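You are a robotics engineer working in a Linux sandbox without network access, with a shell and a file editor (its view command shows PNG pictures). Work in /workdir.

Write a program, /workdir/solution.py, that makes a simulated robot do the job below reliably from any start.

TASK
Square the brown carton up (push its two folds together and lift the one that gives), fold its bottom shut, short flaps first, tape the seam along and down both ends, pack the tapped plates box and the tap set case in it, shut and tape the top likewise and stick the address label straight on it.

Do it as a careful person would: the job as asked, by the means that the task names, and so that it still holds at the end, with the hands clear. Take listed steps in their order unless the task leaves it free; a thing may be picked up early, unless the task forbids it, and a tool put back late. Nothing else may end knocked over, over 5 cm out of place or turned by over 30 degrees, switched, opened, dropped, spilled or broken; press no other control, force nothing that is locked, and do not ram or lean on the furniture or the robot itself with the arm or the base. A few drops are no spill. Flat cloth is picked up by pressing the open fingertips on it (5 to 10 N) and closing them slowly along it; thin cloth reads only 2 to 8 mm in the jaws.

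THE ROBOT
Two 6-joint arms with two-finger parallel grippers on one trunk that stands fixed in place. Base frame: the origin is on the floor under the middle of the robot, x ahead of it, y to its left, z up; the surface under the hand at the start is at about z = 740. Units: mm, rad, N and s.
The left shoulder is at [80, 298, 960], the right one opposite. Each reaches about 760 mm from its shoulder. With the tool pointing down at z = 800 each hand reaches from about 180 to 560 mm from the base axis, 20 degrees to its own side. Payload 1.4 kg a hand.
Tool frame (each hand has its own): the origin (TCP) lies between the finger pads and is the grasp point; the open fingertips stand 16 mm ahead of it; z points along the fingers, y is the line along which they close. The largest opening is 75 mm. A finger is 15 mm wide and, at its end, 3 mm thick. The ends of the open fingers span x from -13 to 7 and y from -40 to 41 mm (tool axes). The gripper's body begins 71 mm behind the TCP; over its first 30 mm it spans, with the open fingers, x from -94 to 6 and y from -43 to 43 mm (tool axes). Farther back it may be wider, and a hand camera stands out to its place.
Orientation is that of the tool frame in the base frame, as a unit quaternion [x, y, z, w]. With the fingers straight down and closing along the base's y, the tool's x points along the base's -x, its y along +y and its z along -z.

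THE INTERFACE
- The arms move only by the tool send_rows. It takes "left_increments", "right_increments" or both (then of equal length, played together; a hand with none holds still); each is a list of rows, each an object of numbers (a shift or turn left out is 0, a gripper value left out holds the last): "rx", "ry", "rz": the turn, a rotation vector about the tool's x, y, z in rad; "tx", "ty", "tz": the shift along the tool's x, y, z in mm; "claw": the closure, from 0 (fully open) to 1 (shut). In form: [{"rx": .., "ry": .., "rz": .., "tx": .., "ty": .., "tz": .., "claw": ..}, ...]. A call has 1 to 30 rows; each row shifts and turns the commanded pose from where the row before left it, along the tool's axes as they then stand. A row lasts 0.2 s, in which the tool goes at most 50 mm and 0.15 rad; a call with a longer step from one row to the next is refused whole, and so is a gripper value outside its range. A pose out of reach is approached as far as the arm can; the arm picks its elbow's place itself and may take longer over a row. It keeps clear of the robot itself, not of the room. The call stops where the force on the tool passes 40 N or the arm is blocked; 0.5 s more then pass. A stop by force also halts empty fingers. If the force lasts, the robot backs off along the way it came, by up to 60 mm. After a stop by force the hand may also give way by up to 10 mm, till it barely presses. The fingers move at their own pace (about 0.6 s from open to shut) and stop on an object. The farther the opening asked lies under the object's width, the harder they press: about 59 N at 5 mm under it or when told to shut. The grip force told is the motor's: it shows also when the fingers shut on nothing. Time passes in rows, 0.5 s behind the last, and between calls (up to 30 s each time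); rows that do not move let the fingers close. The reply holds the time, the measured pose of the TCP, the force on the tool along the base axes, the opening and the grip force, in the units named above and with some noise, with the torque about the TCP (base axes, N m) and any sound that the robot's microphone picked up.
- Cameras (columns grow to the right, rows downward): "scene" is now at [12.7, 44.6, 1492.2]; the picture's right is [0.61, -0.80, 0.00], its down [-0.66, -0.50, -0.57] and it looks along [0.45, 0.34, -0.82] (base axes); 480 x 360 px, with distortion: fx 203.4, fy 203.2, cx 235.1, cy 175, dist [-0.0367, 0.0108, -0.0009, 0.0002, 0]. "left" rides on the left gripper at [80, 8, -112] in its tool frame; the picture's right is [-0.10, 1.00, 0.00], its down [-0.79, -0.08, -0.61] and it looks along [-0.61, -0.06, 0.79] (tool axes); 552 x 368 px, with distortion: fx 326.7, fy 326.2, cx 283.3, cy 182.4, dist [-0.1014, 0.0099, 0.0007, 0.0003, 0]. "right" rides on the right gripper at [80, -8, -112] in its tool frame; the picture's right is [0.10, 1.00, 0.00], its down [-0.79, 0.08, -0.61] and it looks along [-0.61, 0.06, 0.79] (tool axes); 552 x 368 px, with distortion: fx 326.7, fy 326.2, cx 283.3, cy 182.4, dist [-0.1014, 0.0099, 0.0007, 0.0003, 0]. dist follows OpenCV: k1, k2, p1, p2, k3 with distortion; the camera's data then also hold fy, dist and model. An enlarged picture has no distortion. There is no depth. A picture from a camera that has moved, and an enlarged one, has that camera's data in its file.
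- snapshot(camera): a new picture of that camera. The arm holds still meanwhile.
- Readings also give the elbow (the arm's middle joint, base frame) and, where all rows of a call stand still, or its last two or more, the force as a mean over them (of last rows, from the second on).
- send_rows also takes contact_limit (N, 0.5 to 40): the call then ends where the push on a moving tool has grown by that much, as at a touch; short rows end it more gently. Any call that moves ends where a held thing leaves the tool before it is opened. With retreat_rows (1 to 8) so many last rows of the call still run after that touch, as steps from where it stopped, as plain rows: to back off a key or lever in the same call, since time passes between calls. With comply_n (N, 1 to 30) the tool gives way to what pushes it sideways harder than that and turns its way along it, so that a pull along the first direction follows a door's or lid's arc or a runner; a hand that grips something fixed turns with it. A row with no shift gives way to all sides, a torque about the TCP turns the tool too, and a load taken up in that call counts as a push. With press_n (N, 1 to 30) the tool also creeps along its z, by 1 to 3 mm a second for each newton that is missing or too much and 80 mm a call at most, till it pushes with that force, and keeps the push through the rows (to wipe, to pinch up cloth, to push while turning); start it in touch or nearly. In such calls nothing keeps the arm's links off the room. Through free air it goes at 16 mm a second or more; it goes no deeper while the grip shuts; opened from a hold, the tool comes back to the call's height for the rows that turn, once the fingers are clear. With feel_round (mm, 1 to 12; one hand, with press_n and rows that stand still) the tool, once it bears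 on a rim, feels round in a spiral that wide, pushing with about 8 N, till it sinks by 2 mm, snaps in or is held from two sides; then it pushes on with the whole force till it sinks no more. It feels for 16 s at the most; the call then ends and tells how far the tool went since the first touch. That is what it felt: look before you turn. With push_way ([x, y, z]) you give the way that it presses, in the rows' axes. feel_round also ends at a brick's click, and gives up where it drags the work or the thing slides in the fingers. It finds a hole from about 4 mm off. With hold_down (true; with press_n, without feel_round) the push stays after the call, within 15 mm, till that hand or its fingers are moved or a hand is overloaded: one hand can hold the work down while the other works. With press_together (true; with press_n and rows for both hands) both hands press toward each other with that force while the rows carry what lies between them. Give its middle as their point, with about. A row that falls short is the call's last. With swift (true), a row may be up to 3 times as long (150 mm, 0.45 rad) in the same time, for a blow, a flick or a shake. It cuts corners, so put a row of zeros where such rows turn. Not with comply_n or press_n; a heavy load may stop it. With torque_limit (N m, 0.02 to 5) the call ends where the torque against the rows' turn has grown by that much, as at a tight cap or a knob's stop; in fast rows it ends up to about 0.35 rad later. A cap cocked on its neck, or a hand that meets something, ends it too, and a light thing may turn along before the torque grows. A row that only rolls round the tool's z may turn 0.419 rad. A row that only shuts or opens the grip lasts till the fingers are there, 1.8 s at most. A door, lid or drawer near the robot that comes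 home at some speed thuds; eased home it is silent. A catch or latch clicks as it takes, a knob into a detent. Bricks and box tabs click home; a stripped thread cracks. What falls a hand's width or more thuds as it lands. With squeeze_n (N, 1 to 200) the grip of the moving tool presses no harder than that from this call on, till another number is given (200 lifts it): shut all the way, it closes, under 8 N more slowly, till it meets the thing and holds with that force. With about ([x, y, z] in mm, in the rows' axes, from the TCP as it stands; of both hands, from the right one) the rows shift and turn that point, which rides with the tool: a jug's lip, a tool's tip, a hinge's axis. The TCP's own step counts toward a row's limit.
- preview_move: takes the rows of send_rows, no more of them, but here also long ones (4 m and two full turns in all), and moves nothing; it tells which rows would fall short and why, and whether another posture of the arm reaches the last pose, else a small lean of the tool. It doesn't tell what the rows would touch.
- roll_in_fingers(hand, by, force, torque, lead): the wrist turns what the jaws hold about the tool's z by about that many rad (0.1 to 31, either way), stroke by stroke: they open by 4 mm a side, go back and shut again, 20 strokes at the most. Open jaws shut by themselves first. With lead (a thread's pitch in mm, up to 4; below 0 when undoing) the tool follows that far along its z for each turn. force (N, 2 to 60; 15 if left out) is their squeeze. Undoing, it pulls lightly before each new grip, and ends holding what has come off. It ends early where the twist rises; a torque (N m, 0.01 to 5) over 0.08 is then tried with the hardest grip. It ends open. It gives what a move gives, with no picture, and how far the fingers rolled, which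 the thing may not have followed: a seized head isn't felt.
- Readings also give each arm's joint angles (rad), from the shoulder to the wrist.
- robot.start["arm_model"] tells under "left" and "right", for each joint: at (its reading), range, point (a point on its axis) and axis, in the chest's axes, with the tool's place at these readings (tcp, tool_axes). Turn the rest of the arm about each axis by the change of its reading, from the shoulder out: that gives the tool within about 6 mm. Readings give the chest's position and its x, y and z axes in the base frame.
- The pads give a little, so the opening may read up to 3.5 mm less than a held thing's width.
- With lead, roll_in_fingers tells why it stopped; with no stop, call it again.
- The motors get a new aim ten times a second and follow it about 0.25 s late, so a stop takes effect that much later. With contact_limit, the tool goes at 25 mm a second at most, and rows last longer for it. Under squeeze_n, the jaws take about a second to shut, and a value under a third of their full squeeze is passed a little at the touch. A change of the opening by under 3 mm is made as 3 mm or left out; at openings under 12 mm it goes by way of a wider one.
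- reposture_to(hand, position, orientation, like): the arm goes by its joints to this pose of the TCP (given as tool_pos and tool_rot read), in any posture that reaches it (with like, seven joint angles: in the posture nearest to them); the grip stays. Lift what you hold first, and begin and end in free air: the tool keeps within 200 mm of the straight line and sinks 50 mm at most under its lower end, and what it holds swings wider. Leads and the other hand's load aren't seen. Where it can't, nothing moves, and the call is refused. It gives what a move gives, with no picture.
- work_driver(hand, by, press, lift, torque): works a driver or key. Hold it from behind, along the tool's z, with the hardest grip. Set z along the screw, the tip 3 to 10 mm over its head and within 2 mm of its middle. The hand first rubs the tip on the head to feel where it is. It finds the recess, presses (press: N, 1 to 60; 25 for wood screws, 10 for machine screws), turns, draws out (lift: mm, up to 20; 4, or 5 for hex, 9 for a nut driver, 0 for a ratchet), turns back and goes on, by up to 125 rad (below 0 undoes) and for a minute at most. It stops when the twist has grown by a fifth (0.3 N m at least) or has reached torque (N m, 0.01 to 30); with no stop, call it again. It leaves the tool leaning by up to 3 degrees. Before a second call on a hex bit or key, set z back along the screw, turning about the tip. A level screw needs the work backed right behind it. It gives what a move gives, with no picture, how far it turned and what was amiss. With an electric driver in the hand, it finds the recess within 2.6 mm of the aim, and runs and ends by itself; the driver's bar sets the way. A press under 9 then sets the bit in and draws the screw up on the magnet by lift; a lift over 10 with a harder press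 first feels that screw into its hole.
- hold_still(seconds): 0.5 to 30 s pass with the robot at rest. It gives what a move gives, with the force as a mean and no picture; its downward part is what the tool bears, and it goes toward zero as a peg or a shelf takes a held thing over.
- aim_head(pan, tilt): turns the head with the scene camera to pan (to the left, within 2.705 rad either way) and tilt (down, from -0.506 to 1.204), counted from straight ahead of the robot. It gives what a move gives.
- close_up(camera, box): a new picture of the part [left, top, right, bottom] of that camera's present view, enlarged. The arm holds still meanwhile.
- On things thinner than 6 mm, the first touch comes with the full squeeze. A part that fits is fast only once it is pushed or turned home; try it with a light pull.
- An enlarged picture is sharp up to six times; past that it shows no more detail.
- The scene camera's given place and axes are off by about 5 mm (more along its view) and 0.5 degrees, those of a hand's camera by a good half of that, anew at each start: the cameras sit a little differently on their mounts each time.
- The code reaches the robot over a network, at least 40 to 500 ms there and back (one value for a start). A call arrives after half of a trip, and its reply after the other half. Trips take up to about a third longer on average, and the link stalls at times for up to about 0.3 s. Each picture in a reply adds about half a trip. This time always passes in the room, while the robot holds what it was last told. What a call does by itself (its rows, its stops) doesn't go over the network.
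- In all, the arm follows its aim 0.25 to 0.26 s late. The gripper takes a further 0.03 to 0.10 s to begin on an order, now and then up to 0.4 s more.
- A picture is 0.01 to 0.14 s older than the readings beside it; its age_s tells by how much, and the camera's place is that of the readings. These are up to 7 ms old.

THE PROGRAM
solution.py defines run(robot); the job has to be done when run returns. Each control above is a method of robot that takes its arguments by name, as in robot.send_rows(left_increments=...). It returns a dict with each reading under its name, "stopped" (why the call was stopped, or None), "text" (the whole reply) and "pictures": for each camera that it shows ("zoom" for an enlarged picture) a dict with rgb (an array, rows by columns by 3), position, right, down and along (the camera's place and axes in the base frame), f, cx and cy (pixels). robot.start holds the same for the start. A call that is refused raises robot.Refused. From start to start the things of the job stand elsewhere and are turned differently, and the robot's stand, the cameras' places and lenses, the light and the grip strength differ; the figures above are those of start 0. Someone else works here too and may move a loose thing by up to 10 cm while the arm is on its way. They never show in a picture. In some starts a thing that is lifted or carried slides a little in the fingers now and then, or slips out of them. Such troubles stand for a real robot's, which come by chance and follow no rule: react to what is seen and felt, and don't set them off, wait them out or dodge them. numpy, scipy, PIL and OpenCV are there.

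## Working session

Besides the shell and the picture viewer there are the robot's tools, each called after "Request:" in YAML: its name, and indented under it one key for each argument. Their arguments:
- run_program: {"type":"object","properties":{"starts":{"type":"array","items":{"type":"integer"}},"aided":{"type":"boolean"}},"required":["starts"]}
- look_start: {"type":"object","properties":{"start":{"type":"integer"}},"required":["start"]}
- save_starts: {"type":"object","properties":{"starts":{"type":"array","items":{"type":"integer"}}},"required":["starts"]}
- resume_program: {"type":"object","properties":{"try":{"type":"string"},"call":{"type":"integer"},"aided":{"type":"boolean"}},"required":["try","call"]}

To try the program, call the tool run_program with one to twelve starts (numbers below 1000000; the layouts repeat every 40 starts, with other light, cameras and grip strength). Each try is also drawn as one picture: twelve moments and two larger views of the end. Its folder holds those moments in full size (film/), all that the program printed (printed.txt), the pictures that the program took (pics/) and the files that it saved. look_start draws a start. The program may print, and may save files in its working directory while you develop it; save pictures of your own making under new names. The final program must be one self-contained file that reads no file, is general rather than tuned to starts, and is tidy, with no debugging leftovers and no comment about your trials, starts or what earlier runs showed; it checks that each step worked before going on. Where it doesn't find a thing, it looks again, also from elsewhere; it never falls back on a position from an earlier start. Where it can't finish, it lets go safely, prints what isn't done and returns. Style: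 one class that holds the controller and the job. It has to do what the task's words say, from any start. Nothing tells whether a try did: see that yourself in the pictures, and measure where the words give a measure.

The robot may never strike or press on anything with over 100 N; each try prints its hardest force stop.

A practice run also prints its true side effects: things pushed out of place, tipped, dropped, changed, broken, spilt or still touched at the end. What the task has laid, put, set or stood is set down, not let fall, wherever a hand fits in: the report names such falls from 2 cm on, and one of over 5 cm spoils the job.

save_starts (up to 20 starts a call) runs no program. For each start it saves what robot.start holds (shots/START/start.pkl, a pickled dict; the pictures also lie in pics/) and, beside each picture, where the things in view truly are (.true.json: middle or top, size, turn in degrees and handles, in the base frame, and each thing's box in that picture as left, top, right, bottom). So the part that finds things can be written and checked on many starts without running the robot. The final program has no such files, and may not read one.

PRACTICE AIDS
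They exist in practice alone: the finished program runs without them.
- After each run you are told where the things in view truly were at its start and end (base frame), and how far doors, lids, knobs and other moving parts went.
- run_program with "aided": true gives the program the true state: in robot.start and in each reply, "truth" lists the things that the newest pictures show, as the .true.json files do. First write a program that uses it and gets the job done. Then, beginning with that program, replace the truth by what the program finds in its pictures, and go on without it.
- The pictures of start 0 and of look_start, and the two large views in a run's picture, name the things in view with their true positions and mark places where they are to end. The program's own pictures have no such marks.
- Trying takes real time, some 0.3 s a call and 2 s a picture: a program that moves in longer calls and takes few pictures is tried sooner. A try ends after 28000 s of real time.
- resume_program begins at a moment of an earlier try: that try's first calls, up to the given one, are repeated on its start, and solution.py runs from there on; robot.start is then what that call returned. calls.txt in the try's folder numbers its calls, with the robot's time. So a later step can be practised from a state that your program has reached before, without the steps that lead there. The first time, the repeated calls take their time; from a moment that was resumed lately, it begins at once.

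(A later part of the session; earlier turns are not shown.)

Request:
run_program:
  starts: [60,61,62,63,64,65,66,67,68,69]
  aided: true

```text
start 60: the program ran to its end; ended at 1250 s after 650 calls; force stops 0; side effects: none; picture: runs/095_start60/film.png
truly, at the start (base frame, mm): brown carton middle [452.0, -61.0, 742.0], turned -113.0 degrees; tapped plates box middle [380.0, 312.0, 762.0], turned -20.0 degrees; brown carton inside top [416.0, -46.0, 813.0], turned -113.0 degrees; tap set case middle [488.0, 255.0, 754.0], turned 99.0 degrees; address label middle [650.0, 207.0, 815.0], turned -67.0 degrees; knurled thumb nut middle [213.0, 508.0, 773.0], turned 0.0 degrees; thick washer middle [213.0, 451.0, 774.0], turned 0.0 degrees; brown carton back bottom flap middle [322.0, -158.0, 751.0], turned to 0.0 degrees (shut 90.0, open 0.0); knurled thumb nut middle [153.0, 508.0, 773.0], turned 0.0 degrees; drill bush middle [213.0, 565.0, 759.0], turned 0.0 degrees; brown carton front bottom flap middle [377.0, -29.0, 742.0], turned to 0.0 degrees (shut 90.0, open 0.0); brown carton back wall middle [397.0, -190.0, 751.0], turned to 178.0 degrees (shut 90.0, open 0.0); brown carton left bottom flap middle [393.0, -3.0, 748.0], turned to 0.0 degrees (shut 90.0, open 0.0); jig parts board middle [183.0, 565.0, 759.0], turned 0.0 degrees; brown carton left wall middle [464.0, -34.0, 748.0], turned to 2.0 degrees (shut 90.0, open 0.0); brown carton back top flap middle [472.0, -222.0, 751.0], turned to 0.0 degrees (shut 90.0, open 0.0)
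truly, at the end (base frame, mm): brown carton middle [449.0, 13.0, 787.0], turned -37.0 degrees; tapped plates box middle [374.0, -57.0, 769.0], turned -35.0 degrees; address label middle [424.0, -26.0, 835.0], turned -126.0 degrees
truly, parts that move: brown carton back bottom flap turns from 90 (shut) to 0 (open) degrees: 0 at the start, 0 to 90.4 on the way, 90 at the end; brown carton front bottom flap turns from 90 (shut) to 0 (open) degrees: 0 at the start, 0 to 90.4 on the way, 90 at the end; brown carton back wall turns from 90 (shut) to 0 (open) degrees: 178 at the start, 45 to 178 on the way, 92.7 at the end; brown carton left bottom flap turns from 90 (shut) to 0 (open) degrees: 0 at the start, -2.8 to 100.1 on the way, 89.7 at the end; brown carton left wall turns from 90 (shut) to 0 (open) degrees: 2 at the start, 2 to 135 on the way, 87.3 at the end; brown carton back top flap turns from 90 (shut) to 0 (open) degrees: 0 at the start, -0.7 to 90.4 on the way, 90.2 at the end; brown carton left top flap turns from 90 (shut) to 0 (open) degrees: 0 at the start, 0 to 98.1 on the way, 90 at the end; brown carton front top flap turns from 90 (shut) to 0 (open) degrees: 0 at the start, -0.3 to 90.4 on the way, 90.3 at the end
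DONE []

start 61: the program ran to its end; ended at 1374 s after 668 calls; force stops 0; side effects: none; picture: runs/095_start61/film.png
truly, at the start (base frame, mm): brown carton middle [380.0, -31.0, 742.0], turned -81.0 degrees; tapped plates box middle [284.0, 189.0, 762.0], turned -28.0 degrees; brown carton inside top [341.0, -37.0, 813.0], turned -81.0 degrees; tap set case middle [412.0, 192.0, 754.0], turned 74.0 degrees; address label middle [557.0, 304.0, 815.0], turned -57.0 degrees; brown carton left bottom flap middle [299.0, -13.0, 748.0], turned to 0.0 degrees (shut 90.0, open 0.0); brown carton front bottom flap middle [299.0, -43.0, 742.0], turned to 0.0 degrees (shut 90.0, open 0.0); thick washer middle [213.0, 501.0, 774.0], turned 0.0 degrees; knurled thumb nut middle [213.0, 558.0, 773.0], turned 0.0 degrees; brown carton left wall middle [375.0, -1.0, 748.0], turned to 2.0 degrees (shut 90.0, open 0.0); brown carton back bottom flap middle [320.0, -181.0, 751.0], turned to 0.0 degrees (shut 90.0, open 0.0); drill bush middle [213.0, 615.0, 759.0], turned 0.0 degrees; jig parts board middle [183.0, 615.0, 759.0], turned 0.0 degrees; brown carton back wall middle [401.0, -169.0, 751.0], turned to 178.0 degrees (shut 90.0, open 0.0); brown carton left top flap middle [452.0, 10.0, 748.0], turned to 0.0 degrees (shut 90.0, open 0.0); brown carton front top flap middle [460.0, -19.0, 742.0], turned to 0.0 degrees (shut 90.0, open 0.0)
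truly, at the end (base frame, mm): brown carton middle [445.0, 20.0, 787.0], turned -36.0 degrees; tapped plates box middle [370.0, -49.0, 769.0], turned -34.0 degrees; address label middle [416.0, -14.0, 835.0], turned -126.0 degrees
truly, parts that move: brown carton left bottom flap turns from 90 (shut) to 0 (open) degrees: 0 at the start, -1.8 to 101.6 on the way, 89.7 at the end; brown carton front bottom flap turns from 90 (shut) to 0 (open) degrees: 0 at the start, 0 to 90.4 on the way, 90 at the end; brown carton left wall turns from 90 (shut) to 0 (open) degrees: 2 at the start, 2 to 135 on the way, 88.2 at the end; brown carton back bottom flap turns from 90 (shut) to 0 (open) degrees: 0 at the start, -0.1 to 90.4 on the way, 90 at the end; brown carton back wall turns from 90 (shut) to 0 (open) degrees: 178 at the start, 45 to 178 on the way, 91.8 at the end; brown carton left top flap turns from 90 (shut) to 0 (open) degrees: 0 at the start, -0.4 to 98.1 on the way, 90 at the end; brown carton front top flap turns from 90 (shut) to 0 (open) degrees: 0 at the start, -0.9 to 90.4 on the way, 90.3 at the end; brown carton back top flap turns from 90 (shut) to 0 (open) degrees: 0 at the start, -0.9 to 90.4 on the way, 90.2 at the end
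DONE []

start 62: the program ran to its end; ended at 1300 s after 637 calls; force stops 0; side effects: none; picture: runs/095_start62/film.png
truly, at the start (base frame, mm): brown carton middle [462.0, -60.0, 742.0], turned -90.0 degrees; tapped plates box middle [335.0, 202.0, 762.0], turned -166.0 degrees; brown carton inside top [422.0, -60.0, 813.0], turned -90.0 degrees; tap set case middle [482.0, 277.0, 754.0], turned -57.0 degrees; address label middle [622.0, 190.0, 815.0], turned -90.0 degrees; brown carton left bottom flap middle [385.0, -30.0, 748.0], turned to 0.0 degrees (shut 90.0, open 0.0); brown carton front bottom flap middle [381.0, -60.0, 742.0], turned to 0.0 degrees (shut 90.0, open 0.0); brown carton back bottom flap middle [381.0, -200.0, 751.0], turned to 0.0 degrees (shut 90.0, open 0.0); brown carton left wall middle [462.0, -30.0, 748.0], turned to 2.0 degrees (shut 90.0, open 0.0); brown carton back wall middle [462.0, -200.0, 751.0], turned to 178.0 degrees (shut 90.0, open 0.0); brown carton left top flap middle [539.0, -30.0, 748.0], turned to 0.0 degrees (shut 90.0, open 0.0); brown carton front top flap middle [543.0, -60.0, 742.0], turned to 0.0 degrees (shut 90.0, open 0.0); brown carton back top flap middle [543.0, -200.0, 751.0], turned to 0.0 degrees (shut 90.0, open 0.0); thick washer middle [213.0, 451.0, 774.0], turned 0.0 degrees; label feeder middle [648.0, 190.0, 777.0], turned -90.0 degrees; leaflet middle [741.0, -130.0, 873.0], turned -90.0 degrees
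truly, at the end (base frame, mm): brown carton middle [446.0, 19.0, 787.0], turned -35.0 degrees; tapped plates box middle [371.0, -54.0, 769.0], turned 146.0 degrees; address label middle [422.0, -20.0, 835.0], turned -125.0 degrees
truly, parts that move: brown carton left bottom flap turns from 90 (shut) to 0 (open) degrees: 0 at the start, -1.5 to 100.3 on the way, 89.7 at the end; brown carton front bottom flap turns from 90 (shut) to 0 (open) degrees: 0 at the start, 0 to 90.3 on the way, 90 at the end; brown carton back bottom flap turns from 90 (shut) to 0 (open) degrees: 0 at the start, 0 to 90.4 on the way, 90 at the end; brown carton left wall turns from 90 (shut) to 0 (open) degrees: 2 at the start, 2 to 135 on the way, 87.3 at the end; brown carton back wall turns from 90 (shut) to 0 (open) degrees: 178 at the start, 45 to 178 on the way, 92.7 at the end; brown carton left top flap turns from 90 (shut) to 0 (open) degrees: 0 at the start, 0 to 97.6 on the way, 90 at the end; brown carton front top flap turns from 90 (shut) to 0 (open) degrees: 0 at the start, -1.4 to 90.4 on the way, 90.3 at the end; brown carton back top flap turns from 90 (shut) to 0 (open) degrees: 0 at the start, -1.8 to 90.4 on the way, 90.3 at the end
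DONE []

start 63: the program ran to its end; ended at 1448 s after 673 calls; force stops 0; side effects: none; picture: runs/095_start63/film.png
truly, at the start (base frame, mm): brown carton middle [416.0, -8.0, 742.0], turned -99.0 degrees; tapped plates box middle [298.0, 342.0, 762.0], turned 5.0 degrees; brown carton inside top [377.0, -2.0, 813.0], turned -99.0 degrees; tap set case middle [380.0, 219.0, 754.0], turned -82.0 degrees; address label middle [537.0, 281.0, 815.0], turned -82.0 degrees; brown carton back bottom flap middle [313.0, -133.0, 751.0], turned to 0.0 degrees (shut 90.0, open 0.0); brown carton front bottom flap middle [336.0, 5.0, 742.0], turned to 0.0 degrees (shut 90.0, open 0.0); brown carton left bottom flap middle [345.0, 34.0, 748.0], turned to 0.0 degrees (shut 90.0, open 0.0); brown carton back wall middle [394.0, -147.0, 751.0], turned to 178.0 degrees (shut 90.0, open 0.0); label feeder middle [562.0, 285.0, 777.0], turned -82.0 degrees; brown carton left wall middle [421.0, 21.0, 748.0], turned to 2.0 degrees (shut 90.0, open 0.0); brown carton back top flap middle [474.0, -160.0, 751.0], turned to 0.0 degrees (shut 90.0, open 0.0); brown carton front top flap middle [496.0, -21.0, 742.0], turned to 0.0 degrees (shut 90.0, open 0.0); brown carton left top flap middle [497.0, 9.0, 748.0], turned to 0.0 degrees (shut 90.0, open 0.0); red tape gun middle [373.0, -349.0, 769.0], turned 5.0 degrees; leaflet middle [641.0, -80.0, 873.0], turned -90.0 degrees
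truly, at the end (base frame, mm): brown carton middle [442.0, 19.0, 787.0], turned -36.0 degrees; tapped plates box middle [364.0, -53.0, 769.0], turned -38.0 degrees; address label middle [417.0, -19.0, 835.0], turned -126.0 degrees
truly, parts that move: brown carton back bottom flap turns from 90 (shut) to 0 (open) degrees: 0 at the start, 0 to 90.4 on the way, 90 at the end; brown carton front bottom flap turns from 90 (shut) to 0 (open) degrees: 0 at the start, 0 to 90.4 on the way, 90 at the end; brown carton left bottom flap turns from 90 (shut) to 0 (open) degrees: 0 at the start, -1.9 to 100.1 on the way, 89.7 at the end; brown carton back wall turns from 90 (shut) to 0 (open) degrees: 178 at the start, 45 to 178 on the way, 92.6 at the end; brown carton left wall turns from 90 (shut) to 0 (open) degrees: 2 at the start, 2 to 135 on the way, 87.4 at the end; brown carton back top flap turns from 90 (shut) to 0 (open) degrees: 0 at the start, -1.9 to 90.4 on the way, 90.2 at the end; brown carton front top flap turns from 90 (shut) to 0 (open) degrees: 0 at the start, -0.2 to 90.4 on the way, 90.3 at the end; brown carton left top flap turns from 90 (shut) to 0 (open) degrees: 0 at the start, -0.4 to 99.1 on the way, 90 at the end
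DONE []

start 64: the program ran to its end; ended at 601 s after 436 calls; force stops 0; side effects: none; picture: runs/095_start64/film.png
truly, at the start (base frame, mm): brown carton middle [426.0, 21.0, 742.0], turned -85.0 degrees; tapped plates box middle [397.0, 213.0, 762.0], turned -55.0 degrees; brown carton inside top [387.0, 17.0, 813.0], turned -85.0 degrees; tap set case middle [535.0, 334.0, 754.0], turned 124.0 degrees; address label middle [676.0, 302.0, 815.0], turned -67.0 degrees; brown carton back bottom flap middle [357.0, -126.0, 751.0], turned to 0.0 degrees (shut 90.0, open 0.0); brown carton front bottom flap middle [345.0, 14.0, 742.0], turned to 0.0 degrees (shut 90.0, open 0.0); brown carton left bottom flap middle [346.0, 44.0, 748.0], turned to 0.0 degrees (shut 90.0, open 0.0); brown carton back wall middle [438.0, -118.0, 751.0], turned to 178.0 degrees (shut 90.0, open 0.0); brown carton left wall middle [423.0, 51.0, 748.0], turned to 2.0 degrees (shut 90.0, open 0.0); thick washer middle [263.0, 501.0, 774.0], turned 0.0 degrees; thick washer middle [203.0, 501.0, 774.0], turned 0.0 degrees; brown carton back top flap middle [519.0, -111.0, 751.0], turned to 0.0 degrees (shut 90.0, open 0.0); brown carton left top flap middle [501.0, 58.0, 748.0], turned to 0.0 degrees (shut 90.0, open 0.0); brown carton front top flap middle [507.0, 28.0, 742.0], turned to 0.0 degrees (shut 90.0, open 0.0); knurled thumb nut middle [263.0, 558.0, 773.0], turned 0.0 degrees
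truly, at the end (base frame, mm): brown carton middle [544.0, -1185.0, 2.0], turned 34.0 degrees; tapped plates box middle [375.0, 343.0, 762.0], turned 0.0 degrees; tap set case middle [535.0, 334.0, 754.0], turned 124.0 degrees; address label middle [676.0, 302.0, 815.0], turned -67.0 degrees
truly, parts that move: brown carton back bottom flap turns from 90 (shut) to 0 (open) degrees: 0 at the start, -4.3 to 0 on the way, -1.5 at the end; brown carton front bottom flap turns from 90 (shut) to 0 (open) degrees: 0 at the start, -1.5 to 0 on the way, -1.4 at the end; brown carton left bottom flap turns from 90 (shut) to 0 (open) degrees: 0 at the start, -4.7 to 25.2 on the way, 8.4 at the end; brown carton back wall turns from 90 (shut) to 0 (open) degrees: 178 at the start, 45 to 178 on the way, 100.7 at the end; brown carton left wall turns from 90 (shut) to 0 (open) degrees: 2 at the start, 2 to 135 on the way, 79.3 at the end; brown carton back top flap turns from 90 (shut) to 0 (open) degrees: 0 at the start, 0 to 0.7 on the way, 0.7 at the end; brown carton left top flap turns from 90 (shut) to 0 (open) degrees: 0 at the start, 0 to 0.1 on the way, 0.1 at the end; brown carton front top flap turns from 90 (shut) to 0 (open) degrees: 0 at the start, 0 to 8.5 on the way, 0.4 at the end
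FAILED fold the other bottom flaps ['6#291 the carton is not to be seen', '6#317 the carton is not to be seen', '6#343 the carton is not to be seen', '6#369 the carton is not to be seen', '6#395 the carton is not to be seen', '6#421 the carton is not to be seen']

start 65: the program ran to its end; ended at 1299 s after 688 calls; force stops 0; side effects: none; picture: runs/095_start65/film.png
truly, at the start (base frame, mm): brown carton middle [496.0, -64.0, 742.0], turned -78.0 degrees; tapped plates box middle [435.0, 148.0, 762.0], turned 23.0 degrees; brown carton inside top [457.0, -72.0, 813.0], turned -78.0 degrees; tap set case middle [572.0, 143.0, 754.0], turned 63.0 degrees; address label middle [675.0, 213.0, 815.0], turned -92.0 degrees; brown carton left bottom flap middle [414.0, -50.0, 748.0], turned to 0.0 degrees (shut 90.0, open 0.0); brown carton front bottom flap middle [416.0, -80.0, 742.0], turned to 0.0 degrees (shut 90.0, open 0.0); thick washer middle [263.0, 451.0, 774.0], turned 0.0 degrees; brown carton back bottom flap middle [444.0, -217.0, 751.0], turned to 0.0 degrees (shut 90.0, open 0.0); brown carton left wall middle [490.0, -35.0, 748.0], turned to 2.0 degrees (shut 90.0, open 0.0); brown carton left top flap middle [566.0, -19.0, 748.0], turned to 0.0 degrees (shut 90.0, open 0.0); brown carton back wall middle [524.0, -201.0, 751.0], turned to 178.0 degrees (shut 90.0, open 0.0); brown carton front top flap middle [576.0, -48.0, 742.0], turned to 0.0 degrees (shut 90.0, open 0.0); label feeder middle [701.0, 212.0, 777.0], turned -92.0 degrees; jig parts board middle [233.0, 565.0, 759.0], turned 0.0 degrees; brown carton back top flap middle [604.0, -185.0, 751.0], turned to 0.0 degrees (shut 90.0, open 0.0)
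truly, at the end (base frame, mm): brown carton middle [444.0, 18.0, 787.0], turned -35.0 degrees; tapped plates box middle [369.0, -52.0, 769.0], turned -33.0 degrees; address label middle [418.0, -21.0, 835.0], turned -126.0 degrees
truly, parts that move: brown carton left bottom flap turns from 90 (shut) to 0 (open) degrees: 0 at the start, -1.7 to 100.9 on the way, 89.7 at the end; brown carton front bottom flap turns from 90 (shut) to 0 (open) degrees: 0 at the start, 0 to 90.4 on the way, 90 at the end; brown carton back bottom flap turns from 90 (shut) to 0 (open) degrees: 0 at the start, 0 to 90.4 on the way, 90 at the end; brown carton left wall turns from 90 (shut) to 0 (open) degrees: 2 at the start, 2 to 135 on the way, 87.8 at the end; brown carton left top flap turns from 90 (shut) to 0 (open) degrees: 0 at the start, -0.5 to 98.2 on the way, 90 at the end; brown carton back wall turns from 90 (shut) to 0 (open) degrees: 178 at the start, 45 to 178 on the way, 92.2 at the end; brown carton front top flap turns from 90 (shut) to 0 (open) degrees: 0 at the start, -0.4 to 90.4 on the way, 90.3 at the end; brown carton back top flap turns from 90 (shut) to 0 (open) degrees: 0 at the start, -0.6 to 90.4 on the way, 90.2 at the end
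DONE ['7#348 stopped in row 1 (right hand): the held thing']

start 66: the program ran to its end; ended at 1425 s after 658 calls; force stops 0; side effects: none; picture: runs/095_start66/film.png
truly, at the start (base frame, mm): tapped plates box middle [348.0, 145.0, 762.0], turned 64.0 degrees; brown carton inside top [443.0, -59.0, 813.0], turned -91.0 degrees; tap set case middle [500.0, 261.0, 754.0], turned 3.0 degrees; address label middle [622.0, 190.0, 815.0], turned -90.0 degrees; brown carton left bottom flap middle [406.0, -29.0, 748.0], turned to 0.0 degrees (shut 90.0, open 0.0); brown carton front bottom flap middle [401.0, -59.0, 742.0], turned to 0.0 degrees (shut 90.0, open 0.0); brown carton back bottom flap middle [400.0, -199.0, 751.0], turned to 0.0 degrees (shut 90.0, open 0.0); brown carton left wall middle [483.0, -30.0, 748.0], turned to 2.0 degrees (shut 90.0, open 0.0); brown carton back wall middle [481.0, -200.0, 751.0], turned to 178.0 degrees (shut 90.0, open 0.0); thick washer middle [213.0, 451.0, 774.0], turned 0.0 degrees; brown carton left top flap middle [561.0, -31.0, 748.0], turned to 0.0 degrees (shut 90.0, open 0.0); brown carton front top flap middle [564.0, -61.0, 742.0], turned to 0.0 degrees (shut 90.0, open 0.0); knurled thumb nut middle [213.0, 508.0, 773.0], turned 0.0 degrees; brown carton back top flap middle [562.0, -201.0, 751.0], turned to 0.0 degrees (shut 90.0, open 0.0); label feeder middle [648.0, 190.0, 777.0], turned -90.0 degrees
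truly, at the end (base frame, mm): brown carton middle [454.0, 20.0, 787.0], turned -36.0 degrees; tapped plates box middle [380.0, -52.0, 769.0], turned 145.0 degrees; address label middle [427.0, -16.0, 835.0], turned -126.0 degrees
truly, parts that move: brown carton left bottom flap turns from 90 (shut) to 0 (open) degrees: 0 at the start, -1.3 to 100.1 on the way, 89.7 at the end; brown carton front bottom flap turns from 90 (shut) to 0 (open) degrees: 0 at the start, 0 to 90.4 on the way, 90 at the end; brown carton back bottom flap turns from 90 (shut) to 0 (open) degrees: 0 at the start, 0 to 90.4 on the way, 90 at the end; brown carton left wall turns from 90 (shut) to 0 (open) degrees: 2 at the start, 2 to 135 on the way, 87.3 at the end; brown carton back wall turns from 90 (shut) to 0 (open) degrees: 178 at the start, 45 to 178 on the way, 92.7 at the end; brown carton left top flap turns from 90 (shut) to 0 (open) degrees: 0 at the start, 0 to 97.8 on the way, 90 at the end; brown carton front top flap turns from 90 (shut) to 0 (open) degrees: 0 at the start, -1.5 to 90.4 on the way, 90.3 at the end; brown carton back top flap turns from 90 (shut) to 0 (open) degrees: 0 at the start, -0.3 to 90.4 on the way, 90.2 at the end
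DONE []

start 67: the program ran to its end; ended at 1398 s after 717 calls; force stops 1, the hardest at 40 N; side effects: none; picture: runs/095_start67/film.png
truly, at the start (base frame, mm): brown carton middle [393.0, 29.0, 742.0], turned -82.0 degrees; tapped plates box middle [382.0, 244.0, 762.0], turned 88.0 degrees; brown carton inside top [354.0, 24.0, 813.0], turned -82.0 degrees; tap set case middle [536.0, 288.0, 754.0], turned 84.0 degrees; address label middle [640.0, 290.0, 815.0], turned -104.0 degrees; brown carton front bottom flap middle [312.0, 18.0, 742.0], turned to 0.0 degrees (shut 90.0, open 0.0); brown carton left bottom flap middle [312.0, 48.0, 748.0], turned to 0.0 degrees (shut 90.0, open 0.0); brown carton back bottom flap middle [332.0, -120.0, 751.0], turned to 0.0 degrees (shut 90.0, open 0.0); brown carton left wall middle [389.0, 59.0, 748.0], turned to 2.0 degrees (shut 90.0, open 0.0); brown carton back wall middle [412.0, -109.0, 751.0], turned to 178.0 degrees (shut 90.0, open 0.0); brown carton left top flap middle [466.0, 70.0, 748.0], turned to 0.0 degrees (shut 90.0, open 0.0); brown carton front top flap middle [474.0, 40.0, 742.0], turned to 0.0 degrees (shut 90.0, open 0.0); brown carton back top flap middle [493.0, -98.0, 751.0], turned to 0.0 degrees (shut 90.0, open 0.0); label feeder middle [665.0, 284.0, 777.0], turned -104.0 degrees; red tape gun middle [513.0, -330.0, 769.0], turned 11.0 degrees; leaflet middle [706.0, -24.0, 873.0], turned -94.0 degrees
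truly, at the end (base frame, mm): brown carton middle [450.0, 16.0, 787.0], turned -37.0 degrees; tapped plates box middle [373.0, -52.0, 769.0], turned 140.0 degrees; address label middle [422.0, -23.0, 835.0], turned -127.0 degrees
truly, parts that move: brown carton front bottom flap turns from 90 (shut) to 0 (open) degrees: 0 at the start, 0 to 90.4 on the way, 90 at the end; brown carton left bottom flap turns from 90 (shut) to 0 (open) degrees: 0 at the start, -2.4 to 102.2 on the way, 89.7 at the end; brown carton back bottom flap turns from 90 (shut) to 0 (open) degrees: 0 at the start, 0 to 90.4 on the way, 90 at the end; brown carton left wall turns from 90 (shut) to 0 (open) degrees: 2 at the start, 2 to 135 on the way, 87.3 at the end; brown carton back wall turns from 90 (shut) to 0 (open) degrees: 178 at the start, 45 to 178 on the way, 92.7 at the end; brown carton left top flap turns from 90 (shut) to 0 (open) degrees: 0 at the start, -0.2 to 98.5 on the way, 90 at the end; brown carton front top flap turns from 90 (shut) to 0 (open) degrees: 0 at the start, -1.2 to 90.4 on the way, 90.3 at the end; brown carton back top flap turns from 90 (shut) to 0 (open) degrees: 0 at the start, -1.5 to 90.4 on the way, 90.3 at the end
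DONE ['2#197 stopped in row 14 (left hand): the force on t']

start 68: the program ran to its end; ended at 1264 s after 648 calls; force stops 0; side effects: none; picture: runs/095_start68/film.png
truly, at the start (base frame, mm): brown carton middle [389.0, -7.0, 742.0], turned -94.0 degrees; tapped plates box middle [379.0, 233.0, 762.0], turned 95.0 degrees; brown carton inside top [349.0, -4.0, 813.0], turned -94.0 degrees; tap set case middle [517.0, 210.0, 754.0], turned -99.0 degrees; address label middle [647.0, 280.0, 815.0], turned -90.0 degrees; brown carton front bottom flap middle [307.0, -1.0, 742.0], turned to 0.0 degrees (shut 90.0, open 0.0); brown carton left bottom flap middle [313.0, 28.0, 748.0], turned to 0.0 degrees (shut 90.0, open 0.0); brown carton back bottom flap middle [298.0, -141.0, 751.0], turned to 0.0 degrees (shut 90.0, open 0.0); thick washer middle [213.0, 501.0, 774.0], turned 0.0 degrees; knurled thumb nut middle [213.0, 558.0, 773.0], turned 0.0 degrees; thick washer middle [153.0, 501.0, 774.0], turned 0.0 degrees; knurled thumb nut middle [153.0, 558.0, 773.0], turned 0.0 degrees; brown carton left wall middle [391.0, 23.0, 748.0], turned to 2.0 degrees (shut 90.0, open 0.0); brown carton back wall middle [379.0, -146.0, 751.0], turned to 178.0 degrees (shut 90.0, open 0.0); drill bush middle [213.0, 615.0, 759.0], turned 0.0 degrees; jig parts board middle [183.0, 615.0, 759.0], turned 0.0 degrees
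truly, at the end (base frame, mm): brown carton middle [444.0, 26.0, 787.0], turned -33.0 degrees; tapped plates box middle [372.0, -49.0, 769.0], turned -29.0 degrees; address label middle [421.0, -14.0, 835.0], turned -122.0 degrees
truly, parts that move: brown carton front bottom flap turns from 90 (shut) to 0 (open) degrees: 0 at the start, 0 to 90.4 on the way, 90 at the end; brown carton left bottom flap turns from 90 (shut) to 0 (open) degrees: 0 at the start, -1.7 to 101.1 on the way, 89.7 at the end; brown carton back bottom flap turns from 90 (shut) to 0 (open) degrees: 0 at the start, -0.1 to 90.4 on the way, 90 at the end; brown carton left wall turns from 90 (shut) to 0 (open) degrees: 2 at the start, 2 to 135 on the way, 88 at the end; brown carton back wall turns from 90 (shut) to 0 (open) degrees: 178 at the start, 45 to 178 on the way, 92 at the end; brown carton left top flap turns from 90 (shut) to 0 (open) degrees: 0 at the start, -0.4 to 99.8 on the way, 90 at the end; brown carton front top flap turns from 90 (shut) to 0 (open) degrees: 0 at the start, -0.3 to 90.4 on the way, 90.3 at the end; brown carton back top flap turns from 90 (shut) to 0 (open) degrees: 0 at the start, -0.8 to 90.4 on the way, 90.3 at the end
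DONE []

start 69: the program ran to its end; ended at 1282 s after 709 calls; force stops 0; side effects: none; picture: runs/095_start69/film.png
truly, at the start (base frame, mm): tapped plates box middle [445.0, 120.0, 762.0], turned -26.0 degrees; brown carton inside top [456.0, -81.0, 813.0], turned -105.0 degrees; tap set case middle [450.0, 320.0, 754.0], turned -38.0 degrees; address label middle [619.0, 197.0, 815.0], turned -75.0 degrees; knurled thumb nut middle [213.0, 508.0, 773.0], turned 0.0 degrees; thick washer middle [213.0, 451.0, 774.0], turned 0.0 degrees; brown carton back bottom flap middle [379.0, -205.0, 751.0], turned to 0.0 degrees (shut 90.0, open 0.0); brown carton front bottom flap middle [415.0, -70.0, 742.0], turned to 0.0 degrees (shut 90.0, open 0.0); jig parts board middle [183.0, 565.0, 759.0], turned 0.0 degrees; brown carton left bottom flap middle [427.0, -42.0, 748.0], turned to 0.0 degrees (shut 90.0, open 0.0); brown carton back wall middle [458.0, -226.0, 751.0], turned to 178.0 degrees (shut 90.0, open 0.0); brown carton left wall middle [502.0, -62.0, 748.0], turned to 2.0 degrees (shut 90.0, open 0.0); brown carton back top flap middle [536.0, -248.0, 751.0], turned to 0.0 degrees (shut 90.0, open 0.0); brown carton front top flap middle [573.0, -113.0, 742.0], turned to 0.0 degrees (shut 90.0, open 0.0); brown carton left top flap middle [577.0, -82.0, 748.0], turned to 0.0 degrees (shut 90.0, open 0.0); jig base middle [-17.0, 495.0, 780.0], turned 0.0 degrees
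truly, at the end (base frame, mm): brown carton middle [450.0, 28.0, 787.0], turned -34.0 degrees; tapped plates box middle [378.0, -48.0, 769.0], turned -35.0 degrees; address label middle [425.0, -11.0, 835.0], turned -122.0 degrees
truly, parts that move: brown carton back bottom flap turns from 90 (shut) to 0 (open) degrees: 0 at the start, 0 to 90.4 on the way, 90 at the end; brown carton front bottom flap turns from 90 (shut) to 0 (open) degrees: 0 at the start, 0 to 90.3 on the way, 90 at the end; brown carton left bottom flap turns from 90 (shut) to 0 (open) degrees: 0 at the start, -2.7 to 99.7 on the way, 89.7 at the end; brown carton back wall turns from 90 (shut) to 0 (open) degrees: 178 at the start, 45 to 178 on the way, 92.6 at the end; brown carton left wall turns from 90 (shut) to 0 (open) degrees: 2 at the start, 2 to 135 on the way, 87.4 at the end; brown carton back top flap turns from 90 (shut) to 0 (open) degrees: 0 at the start, -1.7 to 90.4 on the way, 90.2 at the end; brown carton front top flap turns from 90 (shut) to 0 (open) degrees: 0 at the start, -0.8 to 90.4 on the way, 90.3 at the end; brown carton left top flap turns from 90 (shut) to 0 (open) degrees: 0 at the start, -0.7 to 98.3 on the way, 90 at the end
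DONE ['11#488 stopped in row 7 (left hand): the held thing ']
```

```bash
cd /workdir; ls; ls runs | tail -12; cat runs/095_start64/notes.txt | tail -60; wc -l prog/*
```

```text
__pycache__
build
dev
exp
mk
pics
prog
runs
shots
show
solution.py
src
start0
tools
view
093_start29
094_start24
095_start60
095_start61
095_start62
095_start63
095_start64
095_start65
095_start66
095_start67
095_start68
095_start69
label [-11.5  -4.2  -0.4] gun [-14.7  -2.2   1.1] carton [-12.8  -2.1  -0.2] tap se [-11.6  -3.3  -1. ] tapped [-12.1  -2.4   0. ] 
key 2 #208 [419.   13.  813.5] yaw -3 tilt 0 wall [90.1]  STALE 
key 3 #233 [405.5   0.  856. ] yaw 1 tilt 90 wall [89.5]  STALE 
key 4 #243 [421.  -36.5 856. ] yaw 57 tilt 90 wall []  STALE 
key 5 #272 [453.5 -54.5 924. ] yaw 51 tilt 92 wall [75.9] [-2, -2, 8, 4] 
  #291 fold_rest:1541 at_work:1387 find:1108 [ 317.5 -443.   926. ] yaw -48 tilt 100 wall [79.3] [-1, -2, 8, 6]
Trouble: the carton is not to be seen
  #293 ['works', 'let_go', 'grip']  ['heard: thud, thud']
  #317 fold_rest:1541 at_work:1387 find:1108 [ 447.5 -845.5  461. ] yaw -56 tilt 0 wall [] [-1, -2, 8, 6] STALE
Trouble: the carton is not to be seen
  #343 fold_rest:1541 at_work:1387 find:1108 [ 447.5 -845.5  461. ] yaw -56 tilt 0 wall [] [-1, -2, 8, 6] STALE
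Trouble: the carton is not to be seen
  #369 fold_rest:1541 at_work:1387 find:1108 [ 447.5 -845.5  461. ] yaw -56 tilt 0 wall [] [-1, -2, 8, 6] STALE
Trouble: the carton is not to be seen
  #395 fold_rest:1541 at_work:1387 find:1108 [ 447.5 -845.5  461. ] yaw -56 tilt 0 wall [] [-1, -2, 8, 6] STALE
Trouble: the carton is not to be seen
  #421 fold_rest:1541 at_work:1387 find:1108 [ 447.5 -845.5  461. ] yaw -56 tilt 0 wall [] [-1, -2, 8, 6] STALE
Trouble: the carton is not to be seen
key 6 #431 [ 447.5 -845.5  461. ] yaw -56 tilt 0 wall [] [-1, -2, 8, 6] STALE 
calls 436 pics 187 cpu 44
  355 prog/10_geometry.py
  170 prog/15_poses.py
  300 prog/20_vision.py
  203 prog/30_motion.py
  171 prog/40_look.py
   68 prog/50_handling.py
  293 prog/60_carton.py
  140 prog/70_tape.py
   30 prog/80_pack.py
   50 prog/85_label.py
   72 prog/90_job.py
 1852 total
```

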